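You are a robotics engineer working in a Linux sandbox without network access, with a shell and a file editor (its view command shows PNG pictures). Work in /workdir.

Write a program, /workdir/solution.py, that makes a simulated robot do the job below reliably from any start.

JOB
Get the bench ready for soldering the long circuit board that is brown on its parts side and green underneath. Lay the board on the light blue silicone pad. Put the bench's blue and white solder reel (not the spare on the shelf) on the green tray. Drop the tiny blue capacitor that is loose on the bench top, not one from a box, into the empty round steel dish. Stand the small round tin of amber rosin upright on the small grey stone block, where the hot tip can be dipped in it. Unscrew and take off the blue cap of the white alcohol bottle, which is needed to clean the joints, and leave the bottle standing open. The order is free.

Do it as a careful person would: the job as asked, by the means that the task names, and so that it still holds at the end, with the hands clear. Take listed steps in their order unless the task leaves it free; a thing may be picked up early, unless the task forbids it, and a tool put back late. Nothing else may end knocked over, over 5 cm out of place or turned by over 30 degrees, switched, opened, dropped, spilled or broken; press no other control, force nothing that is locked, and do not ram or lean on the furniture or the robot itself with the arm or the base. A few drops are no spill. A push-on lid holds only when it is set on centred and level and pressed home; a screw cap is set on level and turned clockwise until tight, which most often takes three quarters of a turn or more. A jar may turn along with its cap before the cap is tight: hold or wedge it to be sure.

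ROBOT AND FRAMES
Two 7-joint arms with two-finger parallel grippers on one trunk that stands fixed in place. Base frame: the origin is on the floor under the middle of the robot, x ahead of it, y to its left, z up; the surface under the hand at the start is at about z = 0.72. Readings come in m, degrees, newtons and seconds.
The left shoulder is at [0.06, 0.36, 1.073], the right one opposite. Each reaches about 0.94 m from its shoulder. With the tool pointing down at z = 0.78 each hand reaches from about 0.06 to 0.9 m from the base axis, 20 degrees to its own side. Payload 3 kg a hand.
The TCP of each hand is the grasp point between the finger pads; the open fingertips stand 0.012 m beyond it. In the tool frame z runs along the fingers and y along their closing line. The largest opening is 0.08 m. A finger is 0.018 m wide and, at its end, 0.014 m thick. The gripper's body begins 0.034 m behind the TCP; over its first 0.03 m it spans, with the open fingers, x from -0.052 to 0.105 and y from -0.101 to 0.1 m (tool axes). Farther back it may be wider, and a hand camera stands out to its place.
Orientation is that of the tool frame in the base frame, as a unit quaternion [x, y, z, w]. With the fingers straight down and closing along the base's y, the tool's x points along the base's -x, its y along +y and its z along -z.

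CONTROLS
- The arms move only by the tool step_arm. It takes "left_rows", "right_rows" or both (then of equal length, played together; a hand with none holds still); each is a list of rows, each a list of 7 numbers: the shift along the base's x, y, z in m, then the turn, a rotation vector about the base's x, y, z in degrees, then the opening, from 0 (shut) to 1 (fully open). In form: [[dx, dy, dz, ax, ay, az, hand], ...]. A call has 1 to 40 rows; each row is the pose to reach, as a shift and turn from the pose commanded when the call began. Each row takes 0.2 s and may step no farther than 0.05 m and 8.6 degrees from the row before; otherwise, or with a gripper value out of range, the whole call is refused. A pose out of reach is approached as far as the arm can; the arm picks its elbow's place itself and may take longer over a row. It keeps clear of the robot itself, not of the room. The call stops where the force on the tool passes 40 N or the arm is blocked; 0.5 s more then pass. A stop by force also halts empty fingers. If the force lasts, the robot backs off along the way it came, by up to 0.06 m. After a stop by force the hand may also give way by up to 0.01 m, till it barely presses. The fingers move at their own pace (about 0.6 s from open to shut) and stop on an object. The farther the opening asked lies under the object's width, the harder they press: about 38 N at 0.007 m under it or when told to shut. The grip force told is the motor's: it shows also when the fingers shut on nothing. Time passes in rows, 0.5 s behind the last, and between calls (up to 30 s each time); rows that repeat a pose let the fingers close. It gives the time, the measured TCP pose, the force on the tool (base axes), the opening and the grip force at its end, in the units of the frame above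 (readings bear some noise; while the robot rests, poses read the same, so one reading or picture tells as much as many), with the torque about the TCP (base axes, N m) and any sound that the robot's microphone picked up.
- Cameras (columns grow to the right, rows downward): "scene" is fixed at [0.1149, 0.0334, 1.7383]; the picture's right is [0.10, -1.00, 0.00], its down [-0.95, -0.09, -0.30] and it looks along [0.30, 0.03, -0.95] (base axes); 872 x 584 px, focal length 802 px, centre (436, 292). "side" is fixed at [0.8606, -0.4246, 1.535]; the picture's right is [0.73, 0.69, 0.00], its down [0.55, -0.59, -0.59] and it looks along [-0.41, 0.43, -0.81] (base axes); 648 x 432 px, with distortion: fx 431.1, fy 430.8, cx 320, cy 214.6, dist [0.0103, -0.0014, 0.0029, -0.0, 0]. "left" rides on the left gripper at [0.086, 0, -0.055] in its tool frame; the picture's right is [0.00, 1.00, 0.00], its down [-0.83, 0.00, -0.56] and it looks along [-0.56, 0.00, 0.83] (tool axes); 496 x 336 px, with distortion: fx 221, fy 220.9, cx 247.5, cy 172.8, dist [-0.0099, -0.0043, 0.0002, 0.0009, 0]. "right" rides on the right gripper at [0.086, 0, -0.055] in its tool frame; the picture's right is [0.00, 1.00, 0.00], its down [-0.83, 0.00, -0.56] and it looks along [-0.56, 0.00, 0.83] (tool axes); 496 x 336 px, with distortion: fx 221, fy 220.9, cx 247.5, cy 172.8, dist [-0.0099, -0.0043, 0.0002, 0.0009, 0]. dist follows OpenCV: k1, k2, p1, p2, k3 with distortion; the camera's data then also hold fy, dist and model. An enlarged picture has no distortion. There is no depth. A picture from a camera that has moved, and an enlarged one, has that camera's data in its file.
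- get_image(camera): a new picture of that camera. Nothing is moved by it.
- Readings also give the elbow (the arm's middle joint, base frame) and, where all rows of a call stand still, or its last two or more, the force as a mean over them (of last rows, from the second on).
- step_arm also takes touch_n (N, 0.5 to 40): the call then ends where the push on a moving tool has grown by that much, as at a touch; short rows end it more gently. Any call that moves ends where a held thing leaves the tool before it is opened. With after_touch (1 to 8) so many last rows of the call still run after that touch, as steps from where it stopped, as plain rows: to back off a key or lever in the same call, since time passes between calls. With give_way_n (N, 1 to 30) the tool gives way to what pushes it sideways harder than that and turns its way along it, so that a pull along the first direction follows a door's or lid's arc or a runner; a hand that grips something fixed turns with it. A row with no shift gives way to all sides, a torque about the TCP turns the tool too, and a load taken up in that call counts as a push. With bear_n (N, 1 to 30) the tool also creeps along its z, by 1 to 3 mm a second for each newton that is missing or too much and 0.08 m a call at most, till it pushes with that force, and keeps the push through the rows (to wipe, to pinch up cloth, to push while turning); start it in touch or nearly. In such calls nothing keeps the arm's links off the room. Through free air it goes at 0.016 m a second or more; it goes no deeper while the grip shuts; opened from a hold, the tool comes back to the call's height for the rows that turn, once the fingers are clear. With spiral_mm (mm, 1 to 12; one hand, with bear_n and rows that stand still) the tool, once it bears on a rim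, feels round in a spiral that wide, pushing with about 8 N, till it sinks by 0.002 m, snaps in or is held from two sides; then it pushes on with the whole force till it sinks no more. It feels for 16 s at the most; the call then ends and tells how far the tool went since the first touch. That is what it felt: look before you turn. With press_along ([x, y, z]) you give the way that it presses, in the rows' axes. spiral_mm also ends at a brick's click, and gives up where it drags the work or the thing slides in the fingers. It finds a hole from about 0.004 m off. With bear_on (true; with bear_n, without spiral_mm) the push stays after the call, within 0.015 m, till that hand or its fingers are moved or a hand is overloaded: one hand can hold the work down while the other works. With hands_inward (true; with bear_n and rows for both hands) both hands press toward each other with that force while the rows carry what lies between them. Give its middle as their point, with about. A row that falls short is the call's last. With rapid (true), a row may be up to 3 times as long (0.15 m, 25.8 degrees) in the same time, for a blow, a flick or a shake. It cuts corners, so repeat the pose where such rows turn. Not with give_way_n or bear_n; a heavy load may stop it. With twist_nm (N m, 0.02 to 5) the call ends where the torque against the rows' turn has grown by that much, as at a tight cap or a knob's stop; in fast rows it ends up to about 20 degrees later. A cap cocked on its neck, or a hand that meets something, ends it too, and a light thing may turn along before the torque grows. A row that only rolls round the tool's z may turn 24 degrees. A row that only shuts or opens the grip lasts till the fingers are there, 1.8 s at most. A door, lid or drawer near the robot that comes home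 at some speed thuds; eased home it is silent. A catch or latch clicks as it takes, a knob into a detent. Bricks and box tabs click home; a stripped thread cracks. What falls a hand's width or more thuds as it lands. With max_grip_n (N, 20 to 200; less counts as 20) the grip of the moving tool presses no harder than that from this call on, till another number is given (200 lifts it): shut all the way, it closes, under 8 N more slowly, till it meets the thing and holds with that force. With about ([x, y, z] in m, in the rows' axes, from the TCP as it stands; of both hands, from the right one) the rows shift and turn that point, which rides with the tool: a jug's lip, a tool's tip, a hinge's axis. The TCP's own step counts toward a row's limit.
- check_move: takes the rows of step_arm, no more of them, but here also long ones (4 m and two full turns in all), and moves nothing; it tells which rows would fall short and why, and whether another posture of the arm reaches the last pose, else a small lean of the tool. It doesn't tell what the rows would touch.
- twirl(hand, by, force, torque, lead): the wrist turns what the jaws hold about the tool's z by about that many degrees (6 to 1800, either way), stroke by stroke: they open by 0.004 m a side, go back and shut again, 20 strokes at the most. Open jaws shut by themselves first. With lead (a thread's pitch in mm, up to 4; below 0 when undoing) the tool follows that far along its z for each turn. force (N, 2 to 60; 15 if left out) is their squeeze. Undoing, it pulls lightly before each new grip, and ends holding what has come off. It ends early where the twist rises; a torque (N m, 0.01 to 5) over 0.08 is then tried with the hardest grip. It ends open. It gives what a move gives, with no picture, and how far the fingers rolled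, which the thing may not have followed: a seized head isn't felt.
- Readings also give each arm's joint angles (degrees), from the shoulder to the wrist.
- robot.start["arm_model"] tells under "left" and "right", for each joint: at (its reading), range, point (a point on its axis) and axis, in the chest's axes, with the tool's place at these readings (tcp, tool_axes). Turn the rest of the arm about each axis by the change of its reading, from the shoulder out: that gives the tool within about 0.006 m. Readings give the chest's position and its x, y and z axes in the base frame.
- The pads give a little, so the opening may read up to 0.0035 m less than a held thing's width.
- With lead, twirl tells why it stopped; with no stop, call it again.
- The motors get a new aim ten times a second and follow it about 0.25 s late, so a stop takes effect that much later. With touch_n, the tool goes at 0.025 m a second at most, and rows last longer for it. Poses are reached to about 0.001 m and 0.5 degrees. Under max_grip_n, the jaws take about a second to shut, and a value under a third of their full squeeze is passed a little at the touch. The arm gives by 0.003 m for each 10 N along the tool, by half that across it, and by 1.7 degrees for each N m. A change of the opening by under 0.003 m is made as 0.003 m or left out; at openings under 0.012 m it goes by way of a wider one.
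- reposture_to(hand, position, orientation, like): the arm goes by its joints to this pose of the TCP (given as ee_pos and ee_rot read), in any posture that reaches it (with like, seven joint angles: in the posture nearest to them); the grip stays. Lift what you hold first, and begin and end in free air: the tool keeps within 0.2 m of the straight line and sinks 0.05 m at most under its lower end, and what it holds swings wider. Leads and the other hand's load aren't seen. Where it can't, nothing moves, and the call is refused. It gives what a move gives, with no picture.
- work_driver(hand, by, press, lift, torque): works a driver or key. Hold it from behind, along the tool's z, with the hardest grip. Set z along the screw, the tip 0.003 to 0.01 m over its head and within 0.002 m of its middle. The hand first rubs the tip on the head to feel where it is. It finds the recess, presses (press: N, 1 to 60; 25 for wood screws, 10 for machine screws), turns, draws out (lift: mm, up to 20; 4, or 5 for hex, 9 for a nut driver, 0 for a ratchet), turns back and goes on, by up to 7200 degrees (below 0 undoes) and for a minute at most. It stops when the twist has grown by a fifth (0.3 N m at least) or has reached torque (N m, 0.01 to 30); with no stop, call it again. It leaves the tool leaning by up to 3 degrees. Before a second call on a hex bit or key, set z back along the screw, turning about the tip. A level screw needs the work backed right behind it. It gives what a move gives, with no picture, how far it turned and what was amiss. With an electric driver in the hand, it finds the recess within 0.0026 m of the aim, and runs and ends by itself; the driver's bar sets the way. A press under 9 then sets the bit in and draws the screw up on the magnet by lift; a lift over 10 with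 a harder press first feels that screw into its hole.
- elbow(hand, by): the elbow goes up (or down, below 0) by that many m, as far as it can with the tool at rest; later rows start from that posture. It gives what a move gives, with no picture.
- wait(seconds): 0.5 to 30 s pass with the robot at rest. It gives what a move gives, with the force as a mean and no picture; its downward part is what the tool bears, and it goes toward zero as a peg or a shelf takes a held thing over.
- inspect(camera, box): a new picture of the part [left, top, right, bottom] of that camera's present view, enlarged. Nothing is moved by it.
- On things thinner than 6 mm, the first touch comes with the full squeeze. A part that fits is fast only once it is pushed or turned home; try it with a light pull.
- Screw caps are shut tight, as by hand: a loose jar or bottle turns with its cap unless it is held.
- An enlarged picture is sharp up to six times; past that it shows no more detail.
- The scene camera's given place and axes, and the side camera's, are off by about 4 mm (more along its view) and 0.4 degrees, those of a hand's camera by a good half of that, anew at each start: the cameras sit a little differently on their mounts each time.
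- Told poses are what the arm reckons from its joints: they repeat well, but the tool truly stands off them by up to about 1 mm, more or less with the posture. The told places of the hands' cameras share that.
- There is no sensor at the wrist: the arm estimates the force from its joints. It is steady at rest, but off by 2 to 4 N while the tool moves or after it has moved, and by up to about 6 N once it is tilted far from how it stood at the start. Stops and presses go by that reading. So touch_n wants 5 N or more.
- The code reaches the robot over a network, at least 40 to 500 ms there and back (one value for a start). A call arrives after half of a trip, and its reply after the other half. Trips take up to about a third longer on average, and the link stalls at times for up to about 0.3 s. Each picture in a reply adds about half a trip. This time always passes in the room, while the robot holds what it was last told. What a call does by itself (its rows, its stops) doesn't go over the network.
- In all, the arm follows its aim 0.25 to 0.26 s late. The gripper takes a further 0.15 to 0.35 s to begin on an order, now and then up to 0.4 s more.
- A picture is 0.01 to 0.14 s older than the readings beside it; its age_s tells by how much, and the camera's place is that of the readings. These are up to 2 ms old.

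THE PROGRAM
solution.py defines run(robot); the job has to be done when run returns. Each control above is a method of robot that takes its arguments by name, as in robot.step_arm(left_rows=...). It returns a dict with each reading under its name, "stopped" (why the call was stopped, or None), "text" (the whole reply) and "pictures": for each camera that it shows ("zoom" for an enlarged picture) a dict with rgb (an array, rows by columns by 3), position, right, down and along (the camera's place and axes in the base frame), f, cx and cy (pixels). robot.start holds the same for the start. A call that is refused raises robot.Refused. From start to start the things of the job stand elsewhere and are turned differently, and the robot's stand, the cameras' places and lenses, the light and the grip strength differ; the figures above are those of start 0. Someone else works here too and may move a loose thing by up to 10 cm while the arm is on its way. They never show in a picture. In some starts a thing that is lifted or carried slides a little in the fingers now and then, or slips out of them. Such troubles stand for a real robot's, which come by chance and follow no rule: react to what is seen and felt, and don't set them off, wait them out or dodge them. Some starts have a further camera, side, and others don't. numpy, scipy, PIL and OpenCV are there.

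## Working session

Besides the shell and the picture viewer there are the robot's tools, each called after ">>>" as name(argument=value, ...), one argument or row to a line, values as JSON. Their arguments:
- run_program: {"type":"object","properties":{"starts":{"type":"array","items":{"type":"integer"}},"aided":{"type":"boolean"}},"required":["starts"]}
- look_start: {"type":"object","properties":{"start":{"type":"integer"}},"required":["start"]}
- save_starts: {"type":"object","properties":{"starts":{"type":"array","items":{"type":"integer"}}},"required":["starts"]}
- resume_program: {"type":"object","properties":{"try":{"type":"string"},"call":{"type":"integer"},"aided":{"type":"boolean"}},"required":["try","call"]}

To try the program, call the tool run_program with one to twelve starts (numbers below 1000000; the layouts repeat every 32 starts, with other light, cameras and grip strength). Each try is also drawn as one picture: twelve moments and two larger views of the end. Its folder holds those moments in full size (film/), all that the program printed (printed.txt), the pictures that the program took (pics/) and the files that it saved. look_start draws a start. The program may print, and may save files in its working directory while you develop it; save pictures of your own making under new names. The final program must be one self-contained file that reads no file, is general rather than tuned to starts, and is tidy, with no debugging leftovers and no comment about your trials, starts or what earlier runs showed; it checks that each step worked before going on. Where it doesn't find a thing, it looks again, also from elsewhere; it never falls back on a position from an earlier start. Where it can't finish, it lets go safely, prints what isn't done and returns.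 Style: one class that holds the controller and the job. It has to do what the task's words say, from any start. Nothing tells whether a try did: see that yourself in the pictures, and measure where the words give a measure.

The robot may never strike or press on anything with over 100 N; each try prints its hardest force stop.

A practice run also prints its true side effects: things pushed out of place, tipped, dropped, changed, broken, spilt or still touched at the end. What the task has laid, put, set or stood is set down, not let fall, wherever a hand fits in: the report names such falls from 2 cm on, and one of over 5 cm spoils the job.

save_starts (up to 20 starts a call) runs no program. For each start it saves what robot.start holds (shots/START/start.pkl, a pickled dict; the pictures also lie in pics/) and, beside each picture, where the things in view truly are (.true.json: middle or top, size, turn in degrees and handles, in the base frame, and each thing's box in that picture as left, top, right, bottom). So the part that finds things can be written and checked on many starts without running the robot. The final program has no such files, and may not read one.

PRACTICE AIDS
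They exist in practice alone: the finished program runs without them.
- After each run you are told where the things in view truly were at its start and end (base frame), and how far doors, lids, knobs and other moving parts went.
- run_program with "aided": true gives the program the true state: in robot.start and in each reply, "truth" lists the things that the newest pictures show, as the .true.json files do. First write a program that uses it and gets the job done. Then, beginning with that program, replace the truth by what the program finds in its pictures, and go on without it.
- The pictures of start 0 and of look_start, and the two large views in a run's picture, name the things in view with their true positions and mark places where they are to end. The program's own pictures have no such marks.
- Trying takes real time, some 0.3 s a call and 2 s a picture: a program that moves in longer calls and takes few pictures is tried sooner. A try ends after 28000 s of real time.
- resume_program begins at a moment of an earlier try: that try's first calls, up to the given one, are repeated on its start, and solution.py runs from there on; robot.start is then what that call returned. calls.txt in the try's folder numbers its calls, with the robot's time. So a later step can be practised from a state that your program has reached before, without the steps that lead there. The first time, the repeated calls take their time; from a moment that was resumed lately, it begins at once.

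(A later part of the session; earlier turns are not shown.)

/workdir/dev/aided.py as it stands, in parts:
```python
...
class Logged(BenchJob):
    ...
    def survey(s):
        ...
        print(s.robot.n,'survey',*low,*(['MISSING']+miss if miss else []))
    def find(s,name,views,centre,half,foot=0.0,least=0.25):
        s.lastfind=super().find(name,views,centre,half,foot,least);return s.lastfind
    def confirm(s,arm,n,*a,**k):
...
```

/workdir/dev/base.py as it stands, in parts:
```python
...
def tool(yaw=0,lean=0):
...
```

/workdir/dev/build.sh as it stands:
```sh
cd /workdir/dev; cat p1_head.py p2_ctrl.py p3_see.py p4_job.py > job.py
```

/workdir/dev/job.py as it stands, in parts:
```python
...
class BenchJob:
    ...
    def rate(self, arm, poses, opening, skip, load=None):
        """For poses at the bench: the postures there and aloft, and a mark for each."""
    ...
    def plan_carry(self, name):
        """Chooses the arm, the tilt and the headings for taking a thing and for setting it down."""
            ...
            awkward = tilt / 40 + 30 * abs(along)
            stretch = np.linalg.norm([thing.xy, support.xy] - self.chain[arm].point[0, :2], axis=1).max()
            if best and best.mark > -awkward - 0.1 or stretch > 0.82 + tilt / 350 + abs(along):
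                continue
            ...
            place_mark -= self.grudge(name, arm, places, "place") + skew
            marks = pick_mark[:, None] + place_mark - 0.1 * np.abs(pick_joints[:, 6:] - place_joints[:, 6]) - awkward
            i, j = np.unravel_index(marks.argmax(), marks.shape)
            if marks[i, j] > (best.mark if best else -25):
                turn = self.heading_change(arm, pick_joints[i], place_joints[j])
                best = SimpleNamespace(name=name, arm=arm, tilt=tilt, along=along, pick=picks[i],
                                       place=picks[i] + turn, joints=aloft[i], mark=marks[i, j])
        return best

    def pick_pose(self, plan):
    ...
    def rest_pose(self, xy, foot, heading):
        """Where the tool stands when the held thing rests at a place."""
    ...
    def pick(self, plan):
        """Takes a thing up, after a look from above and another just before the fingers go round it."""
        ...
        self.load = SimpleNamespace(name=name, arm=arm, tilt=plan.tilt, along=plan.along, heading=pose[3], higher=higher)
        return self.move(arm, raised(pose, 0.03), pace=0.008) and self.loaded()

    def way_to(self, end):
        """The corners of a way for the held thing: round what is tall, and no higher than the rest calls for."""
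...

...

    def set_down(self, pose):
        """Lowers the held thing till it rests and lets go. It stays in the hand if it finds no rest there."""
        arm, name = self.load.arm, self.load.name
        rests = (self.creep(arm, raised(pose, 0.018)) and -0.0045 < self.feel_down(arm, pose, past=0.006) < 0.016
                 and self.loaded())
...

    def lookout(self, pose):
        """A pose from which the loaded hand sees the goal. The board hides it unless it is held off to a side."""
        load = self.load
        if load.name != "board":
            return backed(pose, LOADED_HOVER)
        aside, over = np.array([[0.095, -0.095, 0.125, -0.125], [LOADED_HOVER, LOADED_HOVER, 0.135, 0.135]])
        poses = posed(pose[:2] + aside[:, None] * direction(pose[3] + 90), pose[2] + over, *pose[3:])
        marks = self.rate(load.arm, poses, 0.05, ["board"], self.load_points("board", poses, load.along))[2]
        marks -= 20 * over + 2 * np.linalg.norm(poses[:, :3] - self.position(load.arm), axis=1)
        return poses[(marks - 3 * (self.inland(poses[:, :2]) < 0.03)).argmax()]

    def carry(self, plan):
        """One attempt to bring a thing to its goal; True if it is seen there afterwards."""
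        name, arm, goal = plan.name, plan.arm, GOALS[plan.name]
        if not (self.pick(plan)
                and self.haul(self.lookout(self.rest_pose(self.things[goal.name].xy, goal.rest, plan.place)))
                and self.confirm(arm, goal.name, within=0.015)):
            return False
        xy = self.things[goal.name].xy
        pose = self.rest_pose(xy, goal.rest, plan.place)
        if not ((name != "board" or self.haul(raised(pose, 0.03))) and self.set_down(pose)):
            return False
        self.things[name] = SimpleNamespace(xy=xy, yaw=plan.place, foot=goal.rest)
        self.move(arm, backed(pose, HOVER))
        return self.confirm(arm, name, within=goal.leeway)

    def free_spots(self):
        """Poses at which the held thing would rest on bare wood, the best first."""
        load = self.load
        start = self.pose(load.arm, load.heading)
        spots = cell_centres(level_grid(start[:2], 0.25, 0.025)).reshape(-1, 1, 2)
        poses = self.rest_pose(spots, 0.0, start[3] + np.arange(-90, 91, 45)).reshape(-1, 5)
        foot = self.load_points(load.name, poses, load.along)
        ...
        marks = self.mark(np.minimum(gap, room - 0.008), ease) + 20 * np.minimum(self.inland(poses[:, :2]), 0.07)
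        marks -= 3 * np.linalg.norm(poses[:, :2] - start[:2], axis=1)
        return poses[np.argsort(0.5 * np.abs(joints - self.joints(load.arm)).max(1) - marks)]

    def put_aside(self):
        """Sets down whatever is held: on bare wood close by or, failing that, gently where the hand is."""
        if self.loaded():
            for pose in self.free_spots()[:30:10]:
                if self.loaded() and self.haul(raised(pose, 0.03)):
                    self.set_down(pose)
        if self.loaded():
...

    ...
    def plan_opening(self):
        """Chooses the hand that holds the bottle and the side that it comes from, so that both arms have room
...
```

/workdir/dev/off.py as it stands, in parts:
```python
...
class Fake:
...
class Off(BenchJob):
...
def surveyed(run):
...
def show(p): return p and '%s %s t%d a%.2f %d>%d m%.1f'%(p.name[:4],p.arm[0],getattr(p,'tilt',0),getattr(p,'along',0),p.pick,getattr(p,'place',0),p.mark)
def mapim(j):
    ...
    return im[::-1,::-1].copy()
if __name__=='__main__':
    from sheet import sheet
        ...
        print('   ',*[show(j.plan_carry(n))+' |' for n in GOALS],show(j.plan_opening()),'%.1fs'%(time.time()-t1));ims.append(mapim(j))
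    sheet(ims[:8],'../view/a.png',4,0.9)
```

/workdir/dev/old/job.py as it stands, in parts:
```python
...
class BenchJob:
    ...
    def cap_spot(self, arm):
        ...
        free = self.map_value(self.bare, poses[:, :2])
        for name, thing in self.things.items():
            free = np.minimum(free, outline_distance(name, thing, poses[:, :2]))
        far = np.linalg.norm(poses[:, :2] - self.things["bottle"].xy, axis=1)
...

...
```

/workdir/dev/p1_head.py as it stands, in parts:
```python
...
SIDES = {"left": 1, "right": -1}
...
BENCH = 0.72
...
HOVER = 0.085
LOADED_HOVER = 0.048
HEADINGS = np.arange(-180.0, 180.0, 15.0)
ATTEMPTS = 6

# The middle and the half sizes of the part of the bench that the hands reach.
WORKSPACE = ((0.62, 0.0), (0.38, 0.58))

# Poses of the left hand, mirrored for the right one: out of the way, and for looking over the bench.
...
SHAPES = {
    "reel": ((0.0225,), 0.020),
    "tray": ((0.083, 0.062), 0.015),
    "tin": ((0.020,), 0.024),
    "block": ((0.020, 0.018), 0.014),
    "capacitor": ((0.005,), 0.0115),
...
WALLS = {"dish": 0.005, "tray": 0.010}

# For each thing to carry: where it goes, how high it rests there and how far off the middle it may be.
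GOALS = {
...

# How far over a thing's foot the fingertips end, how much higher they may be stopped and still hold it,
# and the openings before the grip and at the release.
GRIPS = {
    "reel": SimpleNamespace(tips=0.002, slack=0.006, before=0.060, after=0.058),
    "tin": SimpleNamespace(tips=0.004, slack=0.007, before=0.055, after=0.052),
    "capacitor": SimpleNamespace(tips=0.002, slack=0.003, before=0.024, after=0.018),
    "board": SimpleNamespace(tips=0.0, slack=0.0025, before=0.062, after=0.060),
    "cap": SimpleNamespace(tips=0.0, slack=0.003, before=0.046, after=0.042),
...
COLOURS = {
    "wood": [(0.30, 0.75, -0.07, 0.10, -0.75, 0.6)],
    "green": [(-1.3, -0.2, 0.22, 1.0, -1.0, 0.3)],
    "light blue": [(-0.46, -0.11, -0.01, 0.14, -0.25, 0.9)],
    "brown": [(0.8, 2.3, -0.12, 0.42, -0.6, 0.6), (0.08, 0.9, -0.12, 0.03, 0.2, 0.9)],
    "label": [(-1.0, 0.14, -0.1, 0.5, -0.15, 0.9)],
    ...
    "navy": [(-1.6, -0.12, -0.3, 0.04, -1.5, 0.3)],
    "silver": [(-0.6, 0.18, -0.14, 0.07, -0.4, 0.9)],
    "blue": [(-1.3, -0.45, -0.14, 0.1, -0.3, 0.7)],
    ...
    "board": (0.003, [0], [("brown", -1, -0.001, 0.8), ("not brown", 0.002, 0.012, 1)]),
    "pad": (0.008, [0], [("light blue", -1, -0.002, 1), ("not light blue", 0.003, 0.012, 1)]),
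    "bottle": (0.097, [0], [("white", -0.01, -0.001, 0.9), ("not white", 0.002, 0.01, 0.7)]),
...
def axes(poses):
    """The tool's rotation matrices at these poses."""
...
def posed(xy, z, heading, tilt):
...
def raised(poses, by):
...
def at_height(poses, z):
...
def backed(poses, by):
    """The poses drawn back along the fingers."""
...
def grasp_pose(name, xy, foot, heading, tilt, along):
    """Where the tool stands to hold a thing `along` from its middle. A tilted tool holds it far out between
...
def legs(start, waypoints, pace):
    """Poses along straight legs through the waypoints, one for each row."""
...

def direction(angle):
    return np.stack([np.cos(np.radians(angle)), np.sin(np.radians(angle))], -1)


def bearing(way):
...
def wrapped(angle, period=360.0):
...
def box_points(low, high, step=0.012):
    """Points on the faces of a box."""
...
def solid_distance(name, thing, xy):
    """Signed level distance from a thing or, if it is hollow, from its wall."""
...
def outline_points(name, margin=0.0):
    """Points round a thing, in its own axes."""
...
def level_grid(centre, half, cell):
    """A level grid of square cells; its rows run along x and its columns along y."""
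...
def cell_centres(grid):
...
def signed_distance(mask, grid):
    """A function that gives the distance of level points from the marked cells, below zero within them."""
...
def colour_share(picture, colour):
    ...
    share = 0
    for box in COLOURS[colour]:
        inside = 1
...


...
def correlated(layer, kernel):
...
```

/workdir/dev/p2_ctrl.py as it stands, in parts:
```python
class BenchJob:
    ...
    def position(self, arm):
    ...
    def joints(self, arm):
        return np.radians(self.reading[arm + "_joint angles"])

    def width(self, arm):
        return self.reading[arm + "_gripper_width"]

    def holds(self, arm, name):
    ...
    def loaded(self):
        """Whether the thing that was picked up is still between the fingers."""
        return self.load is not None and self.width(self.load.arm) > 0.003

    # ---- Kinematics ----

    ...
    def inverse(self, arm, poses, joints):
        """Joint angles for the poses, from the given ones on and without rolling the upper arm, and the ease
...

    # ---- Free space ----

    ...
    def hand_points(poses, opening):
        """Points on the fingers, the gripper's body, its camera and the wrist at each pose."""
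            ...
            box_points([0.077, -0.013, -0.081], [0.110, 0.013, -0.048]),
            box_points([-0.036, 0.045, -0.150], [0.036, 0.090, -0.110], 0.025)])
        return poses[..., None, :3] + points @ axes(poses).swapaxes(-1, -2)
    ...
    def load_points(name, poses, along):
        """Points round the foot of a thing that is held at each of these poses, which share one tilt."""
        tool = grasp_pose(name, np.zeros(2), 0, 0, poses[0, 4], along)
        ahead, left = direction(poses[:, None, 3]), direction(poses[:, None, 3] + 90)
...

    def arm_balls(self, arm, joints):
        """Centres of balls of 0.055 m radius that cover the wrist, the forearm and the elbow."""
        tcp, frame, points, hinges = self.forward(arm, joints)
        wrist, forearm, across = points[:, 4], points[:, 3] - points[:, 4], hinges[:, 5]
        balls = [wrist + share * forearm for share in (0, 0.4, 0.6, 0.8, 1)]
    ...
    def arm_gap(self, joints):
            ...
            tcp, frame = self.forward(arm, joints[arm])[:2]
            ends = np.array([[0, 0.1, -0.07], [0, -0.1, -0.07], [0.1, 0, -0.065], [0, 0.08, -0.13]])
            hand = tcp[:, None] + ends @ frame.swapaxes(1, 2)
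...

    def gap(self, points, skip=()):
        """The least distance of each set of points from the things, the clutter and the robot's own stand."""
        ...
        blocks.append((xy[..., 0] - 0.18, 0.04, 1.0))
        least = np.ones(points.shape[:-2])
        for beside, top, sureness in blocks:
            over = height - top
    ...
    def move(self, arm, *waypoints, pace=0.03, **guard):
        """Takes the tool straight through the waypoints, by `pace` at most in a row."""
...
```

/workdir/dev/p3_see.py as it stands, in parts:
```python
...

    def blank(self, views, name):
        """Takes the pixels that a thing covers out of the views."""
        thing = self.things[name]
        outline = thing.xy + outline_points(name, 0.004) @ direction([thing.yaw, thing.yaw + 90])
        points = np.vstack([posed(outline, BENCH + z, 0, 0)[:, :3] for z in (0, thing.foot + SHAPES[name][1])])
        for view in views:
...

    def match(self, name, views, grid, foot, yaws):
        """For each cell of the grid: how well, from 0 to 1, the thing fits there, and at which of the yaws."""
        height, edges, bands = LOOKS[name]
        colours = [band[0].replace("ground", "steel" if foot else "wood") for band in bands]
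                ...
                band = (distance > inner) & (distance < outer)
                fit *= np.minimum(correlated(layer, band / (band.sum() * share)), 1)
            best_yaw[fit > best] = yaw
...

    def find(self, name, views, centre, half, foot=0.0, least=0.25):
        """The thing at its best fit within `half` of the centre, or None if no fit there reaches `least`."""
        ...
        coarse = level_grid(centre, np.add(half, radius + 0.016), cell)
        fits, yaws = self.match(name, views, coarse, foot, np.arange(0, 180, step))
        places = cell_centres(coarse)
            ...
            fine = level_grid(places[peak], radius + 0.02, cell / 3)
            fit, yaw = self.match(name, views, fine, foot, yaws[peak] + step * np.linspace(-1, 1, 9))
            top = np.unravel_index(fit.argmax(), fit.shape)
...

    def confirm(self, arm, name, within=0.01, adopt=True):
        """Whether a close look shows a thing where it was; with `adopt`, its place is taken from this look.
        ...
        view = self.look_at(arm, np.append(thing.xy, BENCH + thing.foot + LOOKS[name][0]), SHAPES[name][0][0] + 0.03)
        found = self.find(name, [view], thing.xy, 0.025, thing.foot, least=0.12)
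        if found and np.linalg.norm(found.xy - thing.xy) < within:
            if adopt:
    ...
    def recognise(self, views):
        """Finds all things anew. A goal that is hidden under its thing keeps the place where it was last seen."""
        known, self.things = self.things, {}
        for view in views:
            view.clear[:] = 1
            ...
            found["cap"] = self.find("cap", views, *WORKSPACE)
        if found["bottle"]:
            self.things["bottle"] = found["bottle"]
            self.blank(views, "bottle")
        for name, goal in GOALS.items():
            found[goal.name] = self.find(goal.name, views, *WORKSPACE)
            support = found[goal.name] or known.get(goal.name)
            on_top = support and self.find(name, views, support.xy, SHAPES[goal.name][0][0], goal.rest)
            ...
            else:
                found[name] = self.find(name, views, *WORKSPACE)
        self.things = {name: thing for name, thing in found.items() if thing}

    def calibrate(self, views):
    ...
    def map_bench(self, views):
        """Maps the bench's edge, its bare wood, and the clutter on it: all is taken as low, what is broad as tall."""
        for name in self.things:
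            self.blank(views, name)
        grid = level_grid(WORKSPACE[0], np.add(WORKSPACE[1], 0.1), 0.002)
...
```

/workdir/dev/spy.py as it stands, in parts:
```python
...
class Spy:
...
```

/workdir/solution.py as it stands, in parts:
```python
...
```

View /workdir/view/b.png

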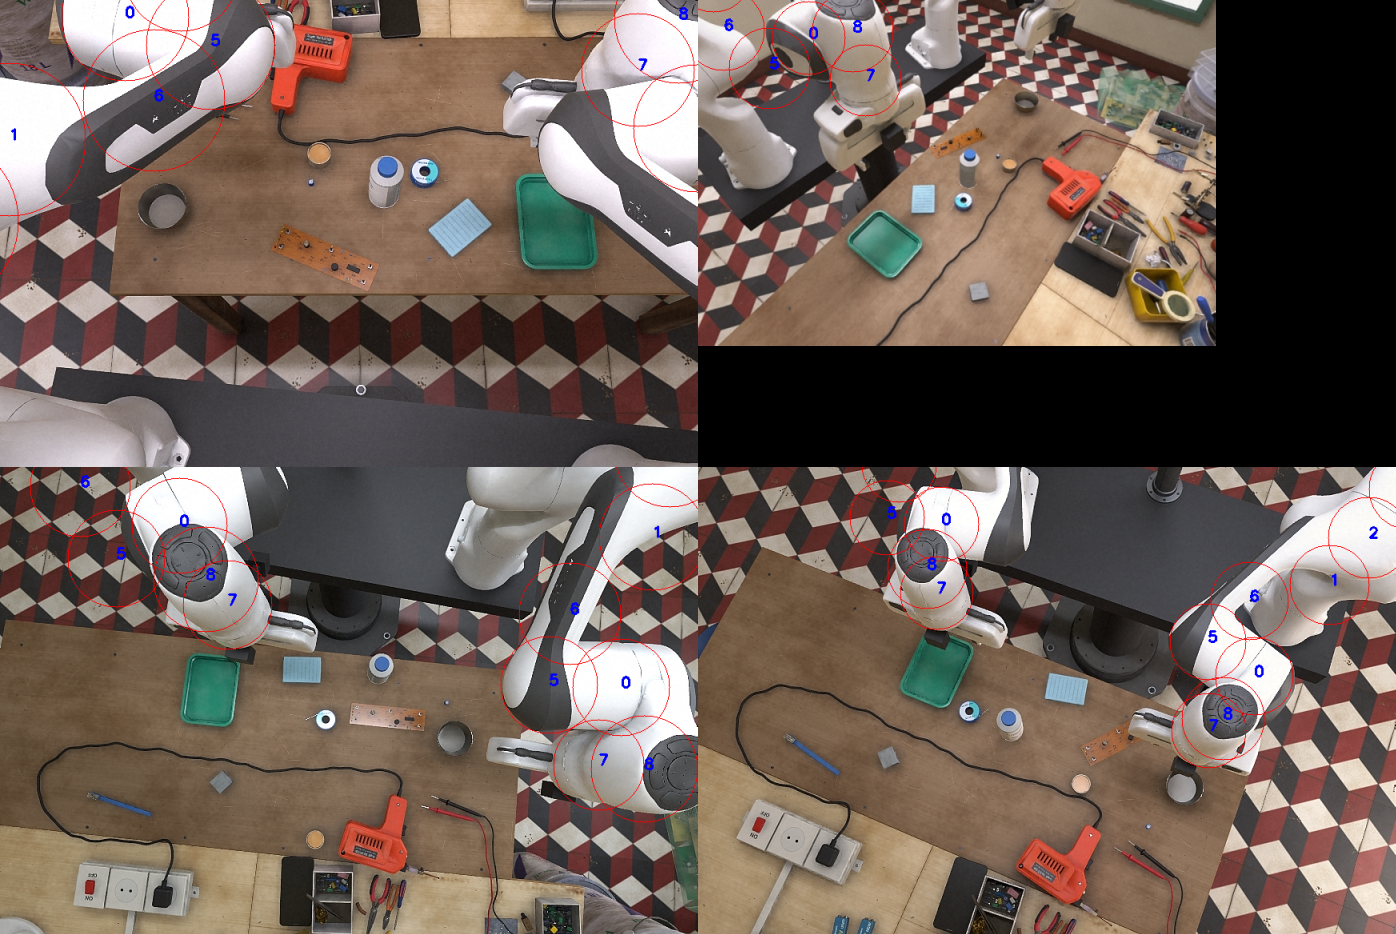

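```bash
cd /workdir/dev && mkdir -p v1 && cp p[1-4]_*.py job.py v1/ && python3 - <<'E'
def sub(f,*pairs):
    s=open(f).read()
    for a,b in pairs:
        if isinstance(a,tuple):
            i=s.index(a[0]);k=s.index(a[1],i);s=s[:i]+b+s[k:]
        else:
            assert s.count(a)==1,(f,a,s.count(a));s=s.replace(a,b)
    open(f,'w').write(s)
open('ed.py','w').write('''def sub(f,*pairs):
    s=open(f).read()
    for a,b in pairs:
        if isinstance(a,tuple):
            i=s.index(a[0]);k=s.index(a[1],i);s=s[:i]+b+s[k:]
        else:
            assert s.count(a)==1,(f,a,s.count(a));s=s.replace(a,b)
    open(f,'w').write(s)
''')
sub('p1_head.py',
("LOADED_HOVER = 0.048\n","LIFT = 0.027\nCLEARANCE = 0.013\n"),
(("# For each thing to carry: where","# How far over a thing's foot"),'''# For each thing to carry: where it goes, how high it rests there, how far off the middle it may be, and
# where it is held (ahead of the goal, to its left, over it) so that the camera sees the goal past it.
GOALS = {
    "board": SimpleNamespace(name="pad", rest=0.008, leeway=0.018,
                             lookouts=[(0, 0.095, 0.03), (0, -0.095, 0.03), (0, 0.125, 0.135), (0, -0.125, 0.135)]),
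    "reel": SimpleNamespace(name="tray", rest=0.002, leeway=0.028, lookouts=[(0.015, 0, 0.04)]),
    "tin": SimpleNamespace(name="block", rest=0.014, leeway=0.007,
                           lookouts=[(0.052, 0, 0.014), (0.03, 0.05, 0.014), (0.03, -0.05, 0.014), (0.01, 0, 0.045)]),
    "capacitor": SimpleNamespace(name="dish", rest=0.005, leeway=0.030, lookouts=[(0.015, 0, 0.044)]),
}

'''),
('"silver": [(-0.6, 0.18, -0.14, 0.07, -0.4, 0.9)]','"silver": [(-0.6, 0.18, -0.14, 0.07, -0.5, 0.9)]'),
)
sub('p2_ctrl.py',
(('''        """Whether the thing that was picked up is still''',"    # ---- Kinematics"),'''        """Whether the thing that was picked up is still between the fingers, once they have come to rest."""
        if self.load and not self.holds(self.load.arm, self.load.name):
            self.reading = self.robot.wait(seconds=1.0)
            if self.width(self.load.arm) < 0.003:
                self.load = None
        return self.load is not None

'''),
("box_points([-0.036, 0.045, -0.150], [0.036, 0.090, -0.110], 0.025)","box_points([-0.036, -0.090, -0.150], [0.036, 0.090, -0.110], 0.025)"),
("wrist, forearm, across = points[:, 4], points[:, 3] - points[:, 4], hinges[:, 5]","wrist, forearm, across = points[:, 4], points[:, 3] - points[:, 4], SIDES[arm] * hinges[:, 5]"),
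("ends = np.array([[0, 0.1, -0.07], [0, -0.1, -0.07], [0.1, 0, -0.065], [0, 0.08, -0.13]])","ends = np.array([[0, 0.1, -0.07], [0, -0.1, -0.07], [0, 0.08, -0.13], [0, -0.08, -0.13], [0.1, 0, -0.065]])"),
(("    def gap(self","        least = np.ones(points"),'''    def obstacles(self, xy, skip):
        """For the things, the clutter and the robot's own stand: how far beside it each level point is, its
        height, and how sure that height is."""
        found = [(solid_distance(name, thing, xy), thing.foot + SHAPES[name][1], 1.0)
                 for name, thing in self.things.items() if name in WALLS or name not in skip]
        return found + [(distance(xy), top, 0.3) for distance, top in self.clutter] + [(xy[..., 0] - 0.18, 0.04, 1.0)]

    def gap(self, points, skip=()):
        """The least distance of each set of points from the obstacles."""
        height = points[..., 2] - BENCH
'''),
("for beside, top, sureness in blocks:","for beside, top, sureness in self.obstacles(points[..., :2], skip):"),
)
sub('p3_see.py',
("def match(self, name, views, grid, foot, yaws):","def match(self, name, views, grid, foot, yaws, shade):"),
('''the thing fits there, and at which of the yaws."""''','''the thing fits there, and at which of the yaws.
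        Wrong colours leave the share `shade` of a fit."""'''),
("fit *= np.minimum(correlated(layer, band / (band.sum() * share)), 1)","fit *= np.clip(correlated(layer, band / (band.sum() * share)), shade, 1)"),
("foot=0.0, least=0.25):","foot=0.0, least=0.25, shade=0.0):"),
("np.arange(0, 180, step))","np.arange(0, 180, step), shade)"),
("step * np.linspace(-1, 1, 9))","step * np.linspace(-1, 1, 9), shade)"),
("def confirm(self, arm, name, within=0.01, adopt=True):","def confirm(self, arm, name, within=None, adopt=True):"),
("thing.foot, least=0.12)\n        if found and np.linalg.norm(found.xy - thing.xy) < within:","thing.foot, least=0.14, shade=0.45)\n        if found and np.linalg.norm(found.xy - thing.xy) < (within or max(0.01, SHAPES[name][0][0] / 4)):"),
("""                found[name] = self.find(name, views, *WORKSPACE)
""","""                found[name] = self.find(name, views, *WORKSPACE)
            self.blank(views, name, found[name])
"""),
("""        if found["bottle"]:
            self.things["bottle"] = found["bottle"]
            self.blank(views, "bottle")
""","""        self.blank(views, "bottle", found["bottle"])
        self.blank(views, "cap", found["cap"])
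"""),
("        known, self.things = self.things, {}\n",""),
("or known.get(goal.name)","or self.things.get(goal.name)"),
("def blank(self, views, name):","def blank(self, views, name, thing):"),
('''out of the views."""
        thing = self.things[name]
''','''out of the views."""
        if thing is None:
            return
'''),
("""        for name in self.things:
            self.blank(views, name)""","""        for name, thing in self.things.items():
            self.blank(views, name, thing)"""),
)
sub('p4_job.py',
("""            stretch = np.linalg.norm([thing.xy, support.xy] - self.chain[arm].point[0, :2], axis=1).max()
""","""            stretch = np.linalg.norm(thing.xy - self.chain[arm].point[0, :2])
"""),
("""            marks = pick_mark[:, None] + place_mark - 0.1 * np.abs(pick_joints[:, 6:] - place_joints[:, 6]) - awkward
""","""            twists = np.abs(pick_joints[:, 6:] - place_joints[:, 6])
            marks = pick_mark[:, None] + np.maximum(place_mark - (0.25 + tilt / 100) * twists, HANDOVER_MARK) - awkward
"""),
("""                best = SimpleNamespace(name=name, arm=arm, tilt=tilt, along=along, pick=picks[i],
                                       place=picks[i] + turn, joints=aloft[i], mark=marks[i, j])""",
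"""                best = SimpleNamespace(name=name, arm=arm, tilt=tilt, along=along, pick=picks[i], place=picks[i] + turn,
                                       joints=aloft[i], mark=marks[i, j], handover=place_mark[j] < HANDOVER_MARK)"""),
("raised(pose, 0.03), pace=0.008) and self.loaded()","raised(pose, LIFT), pace=0.008) and self.loaded()"),
(("    def way_to(","    def set_down("),'''    def lowest_heights(self, ways):
        """How low the tool may pass each pose of the ways with its load. Near their ends, where it has no
        choice, it goes closer to what is tall."""
        load = self.load
        origin = np.array([[0, 0, 0, 0, load.tilt]])
        foot = self.load_points(load.name, origin, load.along)[0]
        points = underside(np.vstack([self.hand_points(origin, self.width(load.arm))[0], foot]))
        grid = level_grid(WORKSPACE[0], np.add(WORKSPACE[1], 0.1), 0.003)
        margins = 0.003 * np.arange(6)[:, None, None]
        relief = np.max([top * (beside < margins) for beside, top, _ in self.obstacles(cell_centres(grid), [load.name])], 0)
        from_ends = np.linalg.norm((ways[:, :, None] - ways[:, None, [0, -1]]) * [1, 1, 0, 0.002, 0], axis=-1).min(-1)
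        cells = (carried(ways, points[:, :2]) - grid.origin) / grid.cell
        index = np.broadcast_arrays(from_ends[..., None] / 0.015, cells[..., 0], cells[..., 1])
        tops = ndimage.map_coordinates(relief, index, order=0, mode="nearest")
        return BENCH + np.maximum((tops - points[:, 2]).max(-1) + CLEARANCE, LIFT - foot[0, 2])

    def way_to(self, end):
        """Poses along a short, low way for the held thing that keeps over bare wood where it can."""
        arm = self.load.arm
        start = self.pose(arm, self.load.heading)
        ways = detours(start, end)
        steps = np.linalg.norm(np.gradient(ways, axis=1) * [1, 1, 0, 0.003, 0], axis=-1)
        gone = np.cumsum(steps, 1)
        heights = self.lowest_heights(ways)
        heights[:, [0, -1]] = np.maximum(heights[:, [0, -1]], [start[2], end[2]])
        ramps = 2 * np.maximum(np.abs(gone[:, :, None] - gone[:, None]) - 0.02, 0)
        ways[..., 2] = (heights[:, None] - ramps).max(-1)
        foot = self.load_points(self.load.name, ways, self.load.along)
        risk = (((foot[..., 0, 2] - BENCH) / LIFT) ** 2 + 2 * (self.bare(foot[..., :2]) < 0.003).any(-1)
                + np.interp(self.inland(foot[..., :2].mean(-2)), [-0.01, 0.01, 0.06], [40, 8, 0]))
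        for way in ways[np.argsort((risk * steps).sum(1))[:60]]:
            joints, ease = self.inverse(arm, way[::4], self.joints(arm) + self.spin(arm, way[::4, 3] - start[3]))
            room = self.gap(self.arm_balls(arm, joints), [self.load.name])
            if ease.min() >= min(2, ease[0], ease[-1]) and room.min() >= min(0.06, room[0], room[-1]):
                return way
        return at_height(np.array([start, end]), BENCH + 0.18)

    def haul(self, end):
        """Takes the held thing to a pose; False if it does not get there."""
        arrived = self.move(self.load.arm, *thinned(self.way_to(end)), end)
        self.load.heading = end[3]
        return self.loaded() and arrived

'''),
("self.creep(arm, raised(pose, 0.018)) and","self.creep(arm, raised(pose, CLEARANCE)) and"),
(("    def lookout(","    def free_spots("),'''    def lookout(self, pose):
        """The best pose from which the loaded hand sees the goal, given the pose in which the thing rests there."""
        load = self.load
        offsets = np.array(GOALS[load.name].lookouts)
        poses = posed(carried(pose, offsets[:, :2]), pose[2] + offsets[:, 2], *pose[3:])
        foot = self.load_points(load.name, poses, load.along)
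        marks = self.rate(load.arm, poses, self.width(load.arm), [load.name], foot)[2]
        marks -= 30 * offsets[:, 2] + 4 * np.linalg.norm(poses[:, :3] - self.position(load.arm), axis=1)
        marks -= 0.4 * (self.bare(foot[..., :2]).min(1) < 0) + 3 * (self.inland(poses[:, :2]) < 0.03)
        return poses[marks.argmax()]

    def carry(self, plan):
        """One attempt to bring a thing to its goal; True if it is seen there afterwards. What this arm cannot
        bring there, it leaves in the middle of the bench for the other one."""
        name, arm, goal = plan.name, plan.arm, GOALS[plan.name]
        if not self.pick(plan):
            return False
        if plan.handover:
            self.put_aside(near=MIDDLE)
            return False
        if not (self.haul(self.lookout(self.rest_pose(self.things[goal.name].xy, goal.rest, plan.place)))
                and self.confirm(arm, goal.name, within=0.015)):
            return False
        xy = self.things[goal.name].xy
        pose = self.rest_pose(xy, goal.rest, plan.place)
        if not (self.haul(raised(pose, SHAPES[goal.name][1] - goal.rest + CLEARANCE)) and self.set_down(pose)):
            return False
        self.things[name] = SimpleNamespace(xy=xy, yaw=plan.place, foot=goal.rest)
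        self.move(arm, backed(pose, HOVER))
        return self.confirm(arm, name, within=goal.leeway)

'''),
('''    def free_spots(self):
        """Poses at which the held thing would rest on bare wood, the best first."""''','''    def free_spots(self, near):
        """Poses at which the held thing would rest on bare wood near a place, the best first."""'''),
("level_grid(start[:2], 0.25, 0.025)","level_grid(near, 0.25, 0.025)"),
("np.linalg.norm(poses[:, :2] - start[:2], axis=1)","np.linalg.norm(poses[:, :2] - near, axis=1)"),
("def put_aside(self):","def put_aside(self, near=None):"),
("self.free_spots()[:30:10]","self.free_spots(near or self.position(self.load.arm)[:2])[:30:10]"),
("self.haul(raised(pose, 0.03)):\n                    self.set_down","self.haul(raised(pose, LIFT)):\n                    self.set_down"),
)
sub('p2_ctrl.py',
(("        tool = grasp_pose(name, np.zeros(2)","    def arm_balls"),'''        tool = grasp_pose(name, np.zeros(2), 0, 0, poses[..., 4].mean(), along)
        xy = carried(poses, outline_points(name) - tool[:2])
        return posed(xy, poses[..., None, 2] - tool[2] + BENCH, 0, 0)[..., :3]

'''),
("    # ---- Free space ----",'''    def spin(self, arm, turns):
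        """The changes of the joint angles that turn the heading by so much with the last joint alone."""
        chain = self.chain[arm]
        return np.outer(np.radians(turns), np.eye(7)[6]) * -np.sign(chain.axis[6] @ chain.frame[:, 2])

    # ---- Free space ----'''))
sub('p1_head.py',
("ATTEMPTS = 6\n","ATTEMPTS = 8\nHANDOVER_MARK = -14.0\n"),
("WORKSPACE = ((0.62, 0.0), (0.38, 0.58))\n","MIDDLE = (0.62, 0.0)\nWORKSPACE = (MIDDLE, (0.38, 0.58))\n"),
("def direction(angle):",'''def detours(start, end):
    """Ways of three straight legs between two poses: bent to either side, and turning early, evenly or late."""
    asides = (0, 0.03, -0.03, 0.07, -0.07, 0.12, -0.12, 0.19, -0.19)
    across = np.append(direction(bearing(end - start) + 90), [0, 0, 0])
    ways = []
    for first, second, turned in product(asides, asides, ((0.2, 0.8), (0, 1), (1, 1), (0, 0))):
        shares = np.array([[0] * 5, [0.2, 0.2, 0.2, turned[0], 1], [0.8, 0.8, 0.8, turned[1], 1], [1] * 5])
        corners = start + shares * (end - start) + np.outer([0, first, second, 0], across)
        ways.append([np.interp(np.arange(49), [0, 14, 34, 48], column) for column in corners.T])
    return np.swapaxes(ways, 1, 2)


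def thinned(way):
    """As few poses of a way as its rows need."""
    kept = [way[0]]
    for pose, following in zip(way[1:], way[2:]):
        if np.linalg.norm(following[:3] - kept[-1][:3]) > 0.03 or abs(following[3] - kept[-1][3]) > 7.5:
            kept.append(pose)
    return kept + [way[-1]]


def carried(poses, points):
    """Level points, given as ahead of the tool and to its left, for each of the poses."""
    ahead, left = direction(poses[..., None, 3]), direction(poses[..., None, 3] + 90)
    return poses[..., None, :2] + points[:, :1] * ahead + points[:, 1:] * left


def underside(points):
    """The lowest of the points over each square centimetre."""
    points = points[np.argsort(points[:, 2])]
    return points[np.unique(np.round(points[:, :2], 2), axis=0, return_index=True)[1]]


def direction(angle):'''))
sub('aided.py',("""    def find(s,name,views,centre,half,foot=0.0,least=0.25):
        s.lastfind=super().find(name,views,centre,half,foot,least);return s.lastfind""","""    def find(s,*a,**k):
        s.lastfind=super().find(*a,**k);return s.lastfind
    def way_to(s,end):
        t=time.time();w=super().way_to(end);h=s.load_points(s.load.name,w,s.load.along)[:,0,2].max()-BENCH
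        (s.say if h>0.07 and s.load.name!='cap' else s.robot.log)('WAY len %.2f of %.2f, high %.3f, %d rows, %.1fs'%(np.linalg.norm(np.diff(w[:,:2],axis=0),axis=1).sum(),np.linalg.norm(w[0,:2]-w[-1,:2]),h,len(thinned(w)),time.time()-t));return w"""))
E
sh build.sh
cat > w1.py <<'E'
"""plans and ways offline"""
from off import *
from sheet import sheet
def cached(run):
    f=run+'/surv.pkl';j=Off(Fake())
    if not os.path.exists(f):
        j=surveyed(run);g=level_grid(WORKSPACE[0],np.add(WORKSPACE[1],0.1),0.002);xy=cell_centres(g)
        pickle.dump((j.things,j.mount,j.balance,g,[m(xy)<0 for m in(j.clutter[0][0],j.clutter[1][0],j.bare,j.inland)]),open(f,'wb'))
    j.things,j.mount,j.balance,g,M=pickle.load(open(f,'rb'));M=[signed_distance(m,g) for m in M];j.clutter=[(M[0],0.009),(M[1],0.055)];j.bare,j.inland=M[2:];return j
def put(j,arm,pose,q,w):
    q=j.inverse(arm,pose[None],q[None])[0][0];j.reading=dict(j.reading)
    j.reading.update({arm+'_ee_pos':pose[:3],arm+'_ee_rot':Rotation.from_matrix(axes(pose)).as_quat(),arm+'_joint angles':np.degrees(q),arm+'_gripper_width':w})
if __name__=='__main__':
  ims=[]
  for run in sys.argv[1:]:
    j=cached(run);im=mapim(j);g=level_grid(WORKSPACE[0],np.add(WORKSPACE[1],0.03),0.003);out=[]
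    for n,c in zip(GOALS,((0,128,255),(255,255,0),(0,255,0),(255,0,255))):
        p=j.plan_carry(n);pose=raised(j.pick_pose(p),LIFT);put(j,p.arm,pose,p.joints,2*SHAPES[n][0][-1])
        j.load=SimpleNamespace(name=n,arm=p.arm,tilt=p.tilt,along=p.along,heading=pose[3],higher=0)
        t=time.time();w=j.way_to(j.lookout(j.rest_pose(j.things[GOALS[n].name].xy,GOALS[n].rest,p.place)))
        out.append(show(p)+' h%.0f r%d %.0fs|'%(1000*(j.load_points(n,w,p.along)[:,0,2].max()-BENCH),len(legs(pose,thinned(w),0.03)),time.time()-t))
        cv2.polylines(im,[(np.array(g.shape)-1-(w[:,:2]-g.origin)/g.cell)[:,::-1].astype('i4')],False,c,1)
    print(run[-3:],*out,show(j.plan_opening()));ims.append(im)
  sheet(ims[:16],'../view/a.png',4,0.95)
E
python3 w1.py ../runs/01[01]*
```

```text
102 boar r t0 a0.00 34>22 m-0.2 h38 r12 0s| reel l t0 a0.00 -121>-105 m-0.5 h42 r9 0s| tin r t0 a0.00 60>45 m-0.2 h28 r9 0s| capa l t15 a0.00 0>-45 m-4.2 h49 r11 0s| cap l t0 a0.00 105>0 m-1.1
108 boar l t0 a0.06 265>268 m-3.1 h38 r14 0s| reel r t35 a0.00 128>75 m-4.3 h42 r18 0s| tin r t0 a0.00 30>15 m-0.0 h28 r5 0s| capa r t15 a0.00 105>135 m-3.7 h49 r7 0s| cap l t0 a0.00 45>0 m-2.9
113 boar r t0 a0.00 88>-5 m-0.6 h38 r17 0s| reel l t0 a0.00 -100>-105 m-0.5 h42 r7 0s| tin r t35 a0.00 -165>-180 m-9.2 h33 r5 1s| capa r t0 a0.00 -135>-150 m-2.2 h49 r9 0s| cap r t0 a0.00 -105>0 m-0.6
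rt5 boar r t0 a0.04 94>99 m-1.9 h38 r11 0s| reel l t0 a0.00 -89>-105 m-0.3 h42 r12 0s| tin l t42 a0.00 -135>-180 m-2.1 h28 r10 1s| capa l t0 a0.00 0>0 m-3.8 h49 r5 0s| cap r t0 a0.00 -105>0 m-2.9
106 boar r t0 a0.00 102>-3 m-2.4 h68 r41 0s| reel r t0 a0.00 -25>-59 m-0.9 h42 r10 0s| tin r t15 a0.00 -180>-150 m-1.7 h28 r13 0s| capa r t0 a0.00 15>15 m-2.0 h49 r6 0s| cap r t0 a0.00 -105>0 m-1.4
110 boar r t0 a0.00 95>3 m-1.3 h46 r31 0s| reel r t15 a0.00 64>59 m-1.1 h42 r17 0s| tin r t0 a0.00 0>-14 m-0.3 h28 r9 0s| capa l t0 a0.00 -30>-45 m-2.7 h49 r9 0s| cap l t0 a0.00 105>0 m-4.2
112 boar r t0 a0.02 57>159 m-1.7 h38 r17 0s| reel l t0 a0.00 299>285 m-0.4 h42 r10 0s| tin r t0 a0.00 15>-14 m-0.4 h28 r12 0s| capa r t0 a0.00 15>29 m-2.0 h49 r8 0s| cap l t0 a0.00 150>0 m-9.8
114 boar r t0 a0.00 92>158 m-2.2 h38 r12 0s| reel r t15 a0.00 -37>-59 m-1.2 h42 r8 0s| tin r t0 a0.00 105>105 m-0.2 h28 r5 0s| capa r t0 a0.00 165>180 m-1.9 h49 r8 0s| cap l t0 a0.00 105>0 m-0.4
115 boar r t0 a0.00 180>161 m-1.9 h38 r19 0s| reel l t0 a0.00 290>285 m-0.5 h42 r6 0s| tin r t0 a0.00 0>-14 m-0.1 h28 r9 0s| capa l t0 a0.00 -30>0 m-3.8 h49 r11 0s| cap r t0 a0.00 -105>0 m-3.0
116 boar r t0 a-0.06 203>144 m-2.7 h138 r38 0s| reel r t0 a0.00 -235>-254 m-0.1 h42 r7 0s| tin r t50 a0.00 -120>-150 m-3.4 h28 r19 1s| capa l t0 a0.00 45>45 m-1.8 h49 r5 0s| cap r t0 a0.00 -105>0 m-0.5
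117 boar r t0 a0.00 81>99 m-1.1 h38 r12 0s| reel r t0 a0.00 98>89 m-1.2 h42 r8 0s| tin r t0 a0.00 0>0 m-0.4 h28 r3 0s| capa l t0 a0.00 0>14 m-2.6 h49 r7 0s| cap r t0 a0.00 -15>0 m-2.5
118 boar l t0 a0.00 223>190 m-0.9 h38 r10 0s| reel r t0 a0.00 -267>-284 m-1.1 h42 r10 0s| tin r t0 a0.00 -30>-45 m-0.1 h28 r8 0s| capa l t15 a0.00 -150>-75 m-3.7 h49 r16 0s| cap l t0 a0.00 105>0 m-0.6
119 boar l t0 a0.00 14>-81 m-1.7 h92 r27 0s| reel r t0 a0.00 -240>-255 m-0.7 h42 r7 0s| tin r t0 a0.00 -15>-45 m-0.4 h33 r6 0s| capa l t0 a0.00 -15>0 m-2.3 h49 r7 0s| cap r t0 a0.00 -105>0 m-0.7
120 boar l t0 a0.02 348>245 m-2.3 h38 r27 0s| reel l t0 a0.00 -136>-119 m-0.7 h42 r6 0s| tin r t25 a0.00 165>180 m-6.5 h64 r21 0s| capa l t0 a0.00 -15>-44 m-2.6 h49 r15 0s| cap r t0 a0.00 -105>0 m-0.7
```

View /workdir/view/a.png

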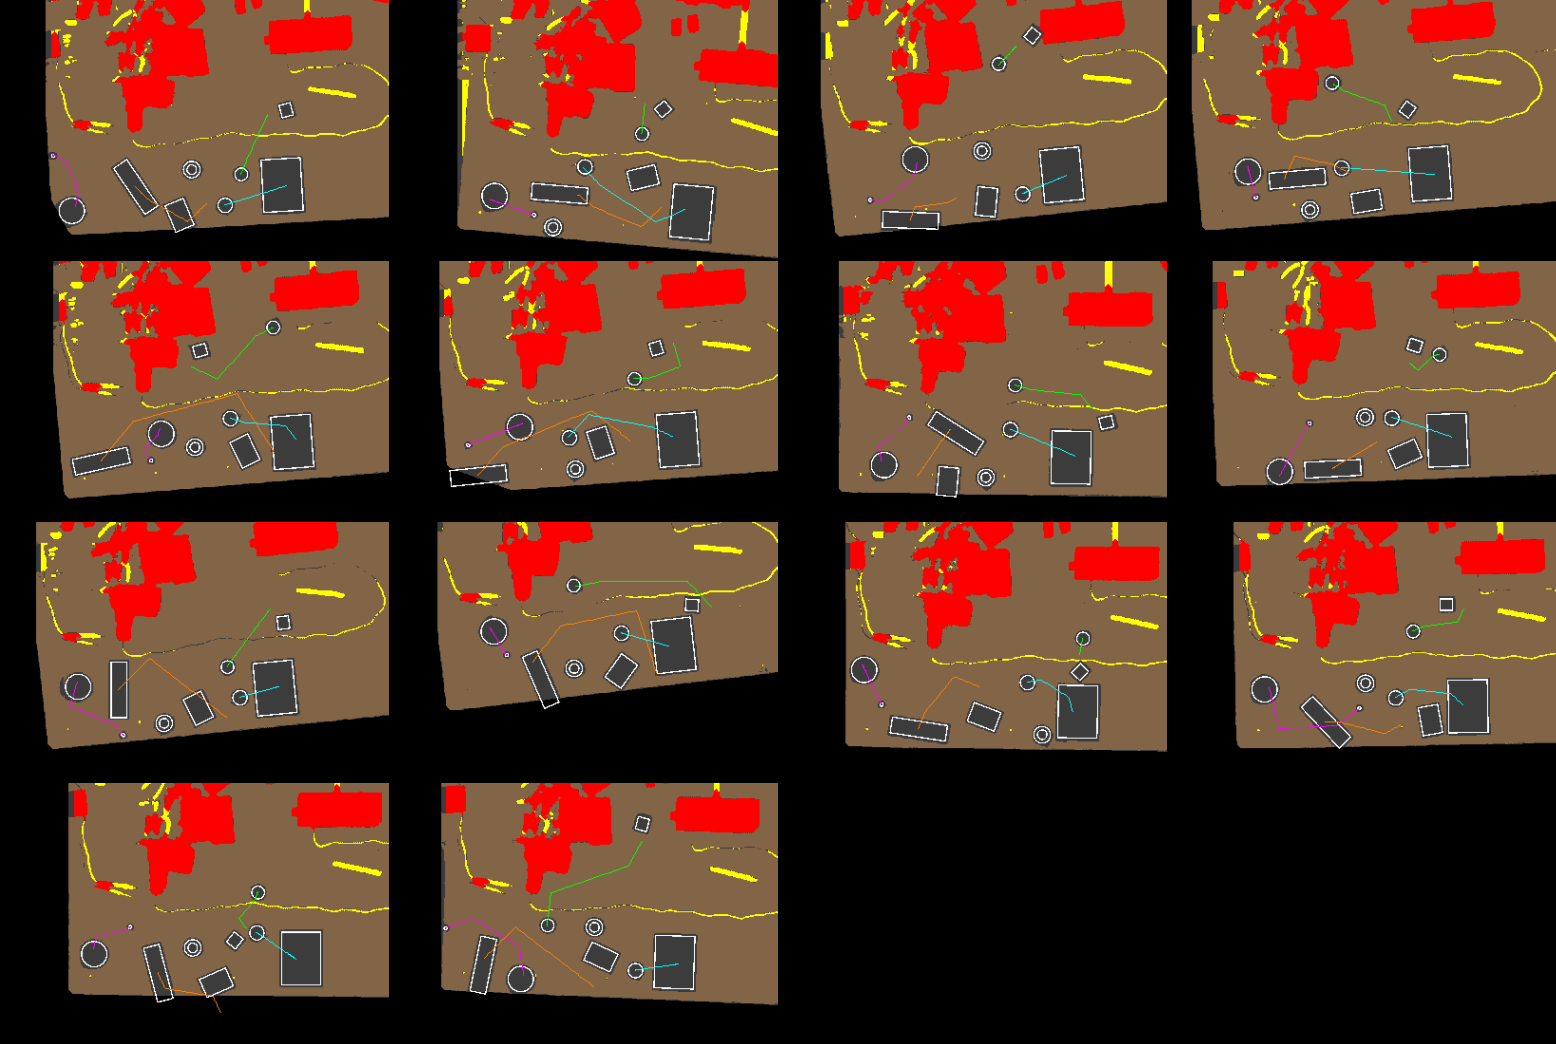

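```bash
cd /workdir/dev && python3 - <<'E'
from ed import sub
sub('p1_head.py',
('''    "board": SimpleNamespace(name="pad", rest=0.008, leeway=0.018,
                             lookouts=[(0, 0.095, 0.03), (0, -0.095, 0.03), (0, 0.125, 0.135), (0, -0.125, 0.135)]),''',
'''    "board": SimpleNamespace(name="pad", rest=0.008, leeway=0.018, lookouts=[(0, 0.095, 0.03), (0, -0.095, 0.03)]),'''),
('''"pad": (0.008, [0], [("light blue", -1, -0.002, 1), ("not light blue", 0.003, 0.012, 1)]),''',
'''"pad": (0.008, [0], [("light blue", -0.005, -0.001, 0.3), ("light blue or brown", -1, -0.002, 0.8),
                         ("not light blue", 0.003, 0.012, 1)]),'''),
("for box in COLOURS[colour]:","for box in (box for part in colour.split(\" or \") for box in COLOURS[part]):"))
sub('p4_job.py',
(("    def lookout(","    def carry("),'''    def over_goal(self, heading):
        """The pose in which the held thing is just clear of its goal."""
        goal = GOALS[self.load.name]
        return self.rest_pose(self.things[goal.name].xy, SHAPES[goal.name][1] + CLEARANCE, heading)

    def check_goal(self, heading):
        """Whether the goal is still in its place, seen from the best lookout. Where none is safe for the held
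        thing, this is left to the touch and to the look afterwards."""
        load, goal = self.load, GOALS[self.load.name]
        rest, offsets = self.rest_pose(self.things[goal.name].xy, goal.rest, heading), np.array(goal.lookouts)
        poses = np.vstack([self.over_goal(heading), posed(carried(rest, offsets), rest[2] + offsets[:, 2], *rest[3:])])
        foot = self.load_points(load.name, poses, load.along)
        marks = self.rate(load.arm, poses, self.width(load.arm), [load.name], foot)[2]
        marks -= 30 * poses[:, 2] + 4 * np.linalg.norm(poses[:, :3] - self.position(load.arm), axis=1)
        marks -= 0.4 * (self.bare(foot[..., :2]).min(1) < 0) + 4 * (self.inland(foot[..., :2].mean(1)) < 0.02)
        if marks[1:].max() < marks[0] - 2.5:
            return True
        return self.haul(poses[1 + marks[1:].argmax()]) and self.confirm(load.arm, goal.name, within=0.015)

'''),
("""        if not (self.haul(self.lookout(self.rest_pose(self.things[goal.name].xy, goal.rest, plan.place)))
                and self.confirm(arm, goal.name, within=0.015)):
""","""        if not (self.check_goal(plan.place) and self.haul(self.over_goal(plan.place))):
"""),
("if not (self.haul(raised(pose, SHAPES[goal.name][1] - goal.rest + CLEARANCE)) and self.set_down(pose)):","if not self.set_down(pose):"),
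)
sub('p1_head.py',("points[:, 1:] * left","points[:, 1:2] * left"))
E
sh build.sh
cat > stage.py <<'E'
"""practice: lays things down tumbled, to get pictures and states for the recovery"""
from aided import *
class Stage(Logged):
    def lay(s,n,by,tilt0):
        p=s.plan_carry(n);t=s.things[n];p.tilt=tilt0
        poses=grasp_pose(n,t.xy,0,HEADINGS,tilt0,0);_,aloft,m=s.rate(p.arm,poses,GRIPS[n].before,[n])
        m=m+s.rate(p.arm,raised(poses,0.015)+[0,0,0,0,by],GRIPS[n].before,[n])[2]
        if n=='reel': m-=10*(np.abs(wrapped(HEADINGS-t.yaw+180))>30)
        p.pick,p.joints=HEADINGS[m.argmax()],aloft[m.argmax()]
        if not s.pick(p): return print('no pick',n)
        pose=s.pick_pose(p)+[0,0,0,0,by];pose[2]=BENCH+0.024
        s.move(p.arm,raised(pose,0.03));s.creep(p.arm,pose);s.grip(p.arm,GRIPS[n].before);s.load=None;s.move(p.arm,backed(pose,0.05),pace=0.01)
        s.robot.tag='tumbled '+n
        for tl in(0,25):
            s.move(p.arm,backed(grasp_pose(n,t.xy,0,p.pick,tl,0),HOVER));s.look_at(p.arm,np.append(t.xy,BENCH+0.01),0.05)
    def edge(s,n,off):
        p=s.plan_carry(n);g=s.things[GOALS[n].name]
        if not s.pick(p): return print('no pick',n)
        d=direction(g.yaw+(90 if n=='reel' else 0));d*=np.sign(d@(np.array(MIDDLE)-g.xy))
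        pose=s.rest_pose(g.xy+off*d,SHAPES[GOALS[n].name][1],p.place)
        if s.haul(raised(pose,0.013)): s.grip(p.arm,0.08)
        s.load=None
    def run(s):
        s.survey();k=int(s.things['tin'].xy[0]*1000)%2
        s.lay('tin',75,-25);s.lay('capacitor',50,0)
        s.lay('reel',75,-25) if k else s.edge('reel',0.066)
        s.edge('board',0.055)
        s.rise('left');s.rise('right');print('STAGED at call',s.robot.n)
        s.survey()
        for n in GOALS: t=s.robot.T[NAMES[n]];print(n,t['centre'],t['yaw'],t['tilt'])
def run(robot): Stage(Spy(robot)).run()
E
cat > use <<'E'
#!/bin/sh
printf "import sys; sys.path.insert(0,'/workdir/dev')\nfrom $1 import run as _run\ndef run(robot):\n    _run(robot)\n" > /workdir/solution.py
E
chmod +x use; ./use stage; python3 -c "import stage"
```

```text
(no output)
```

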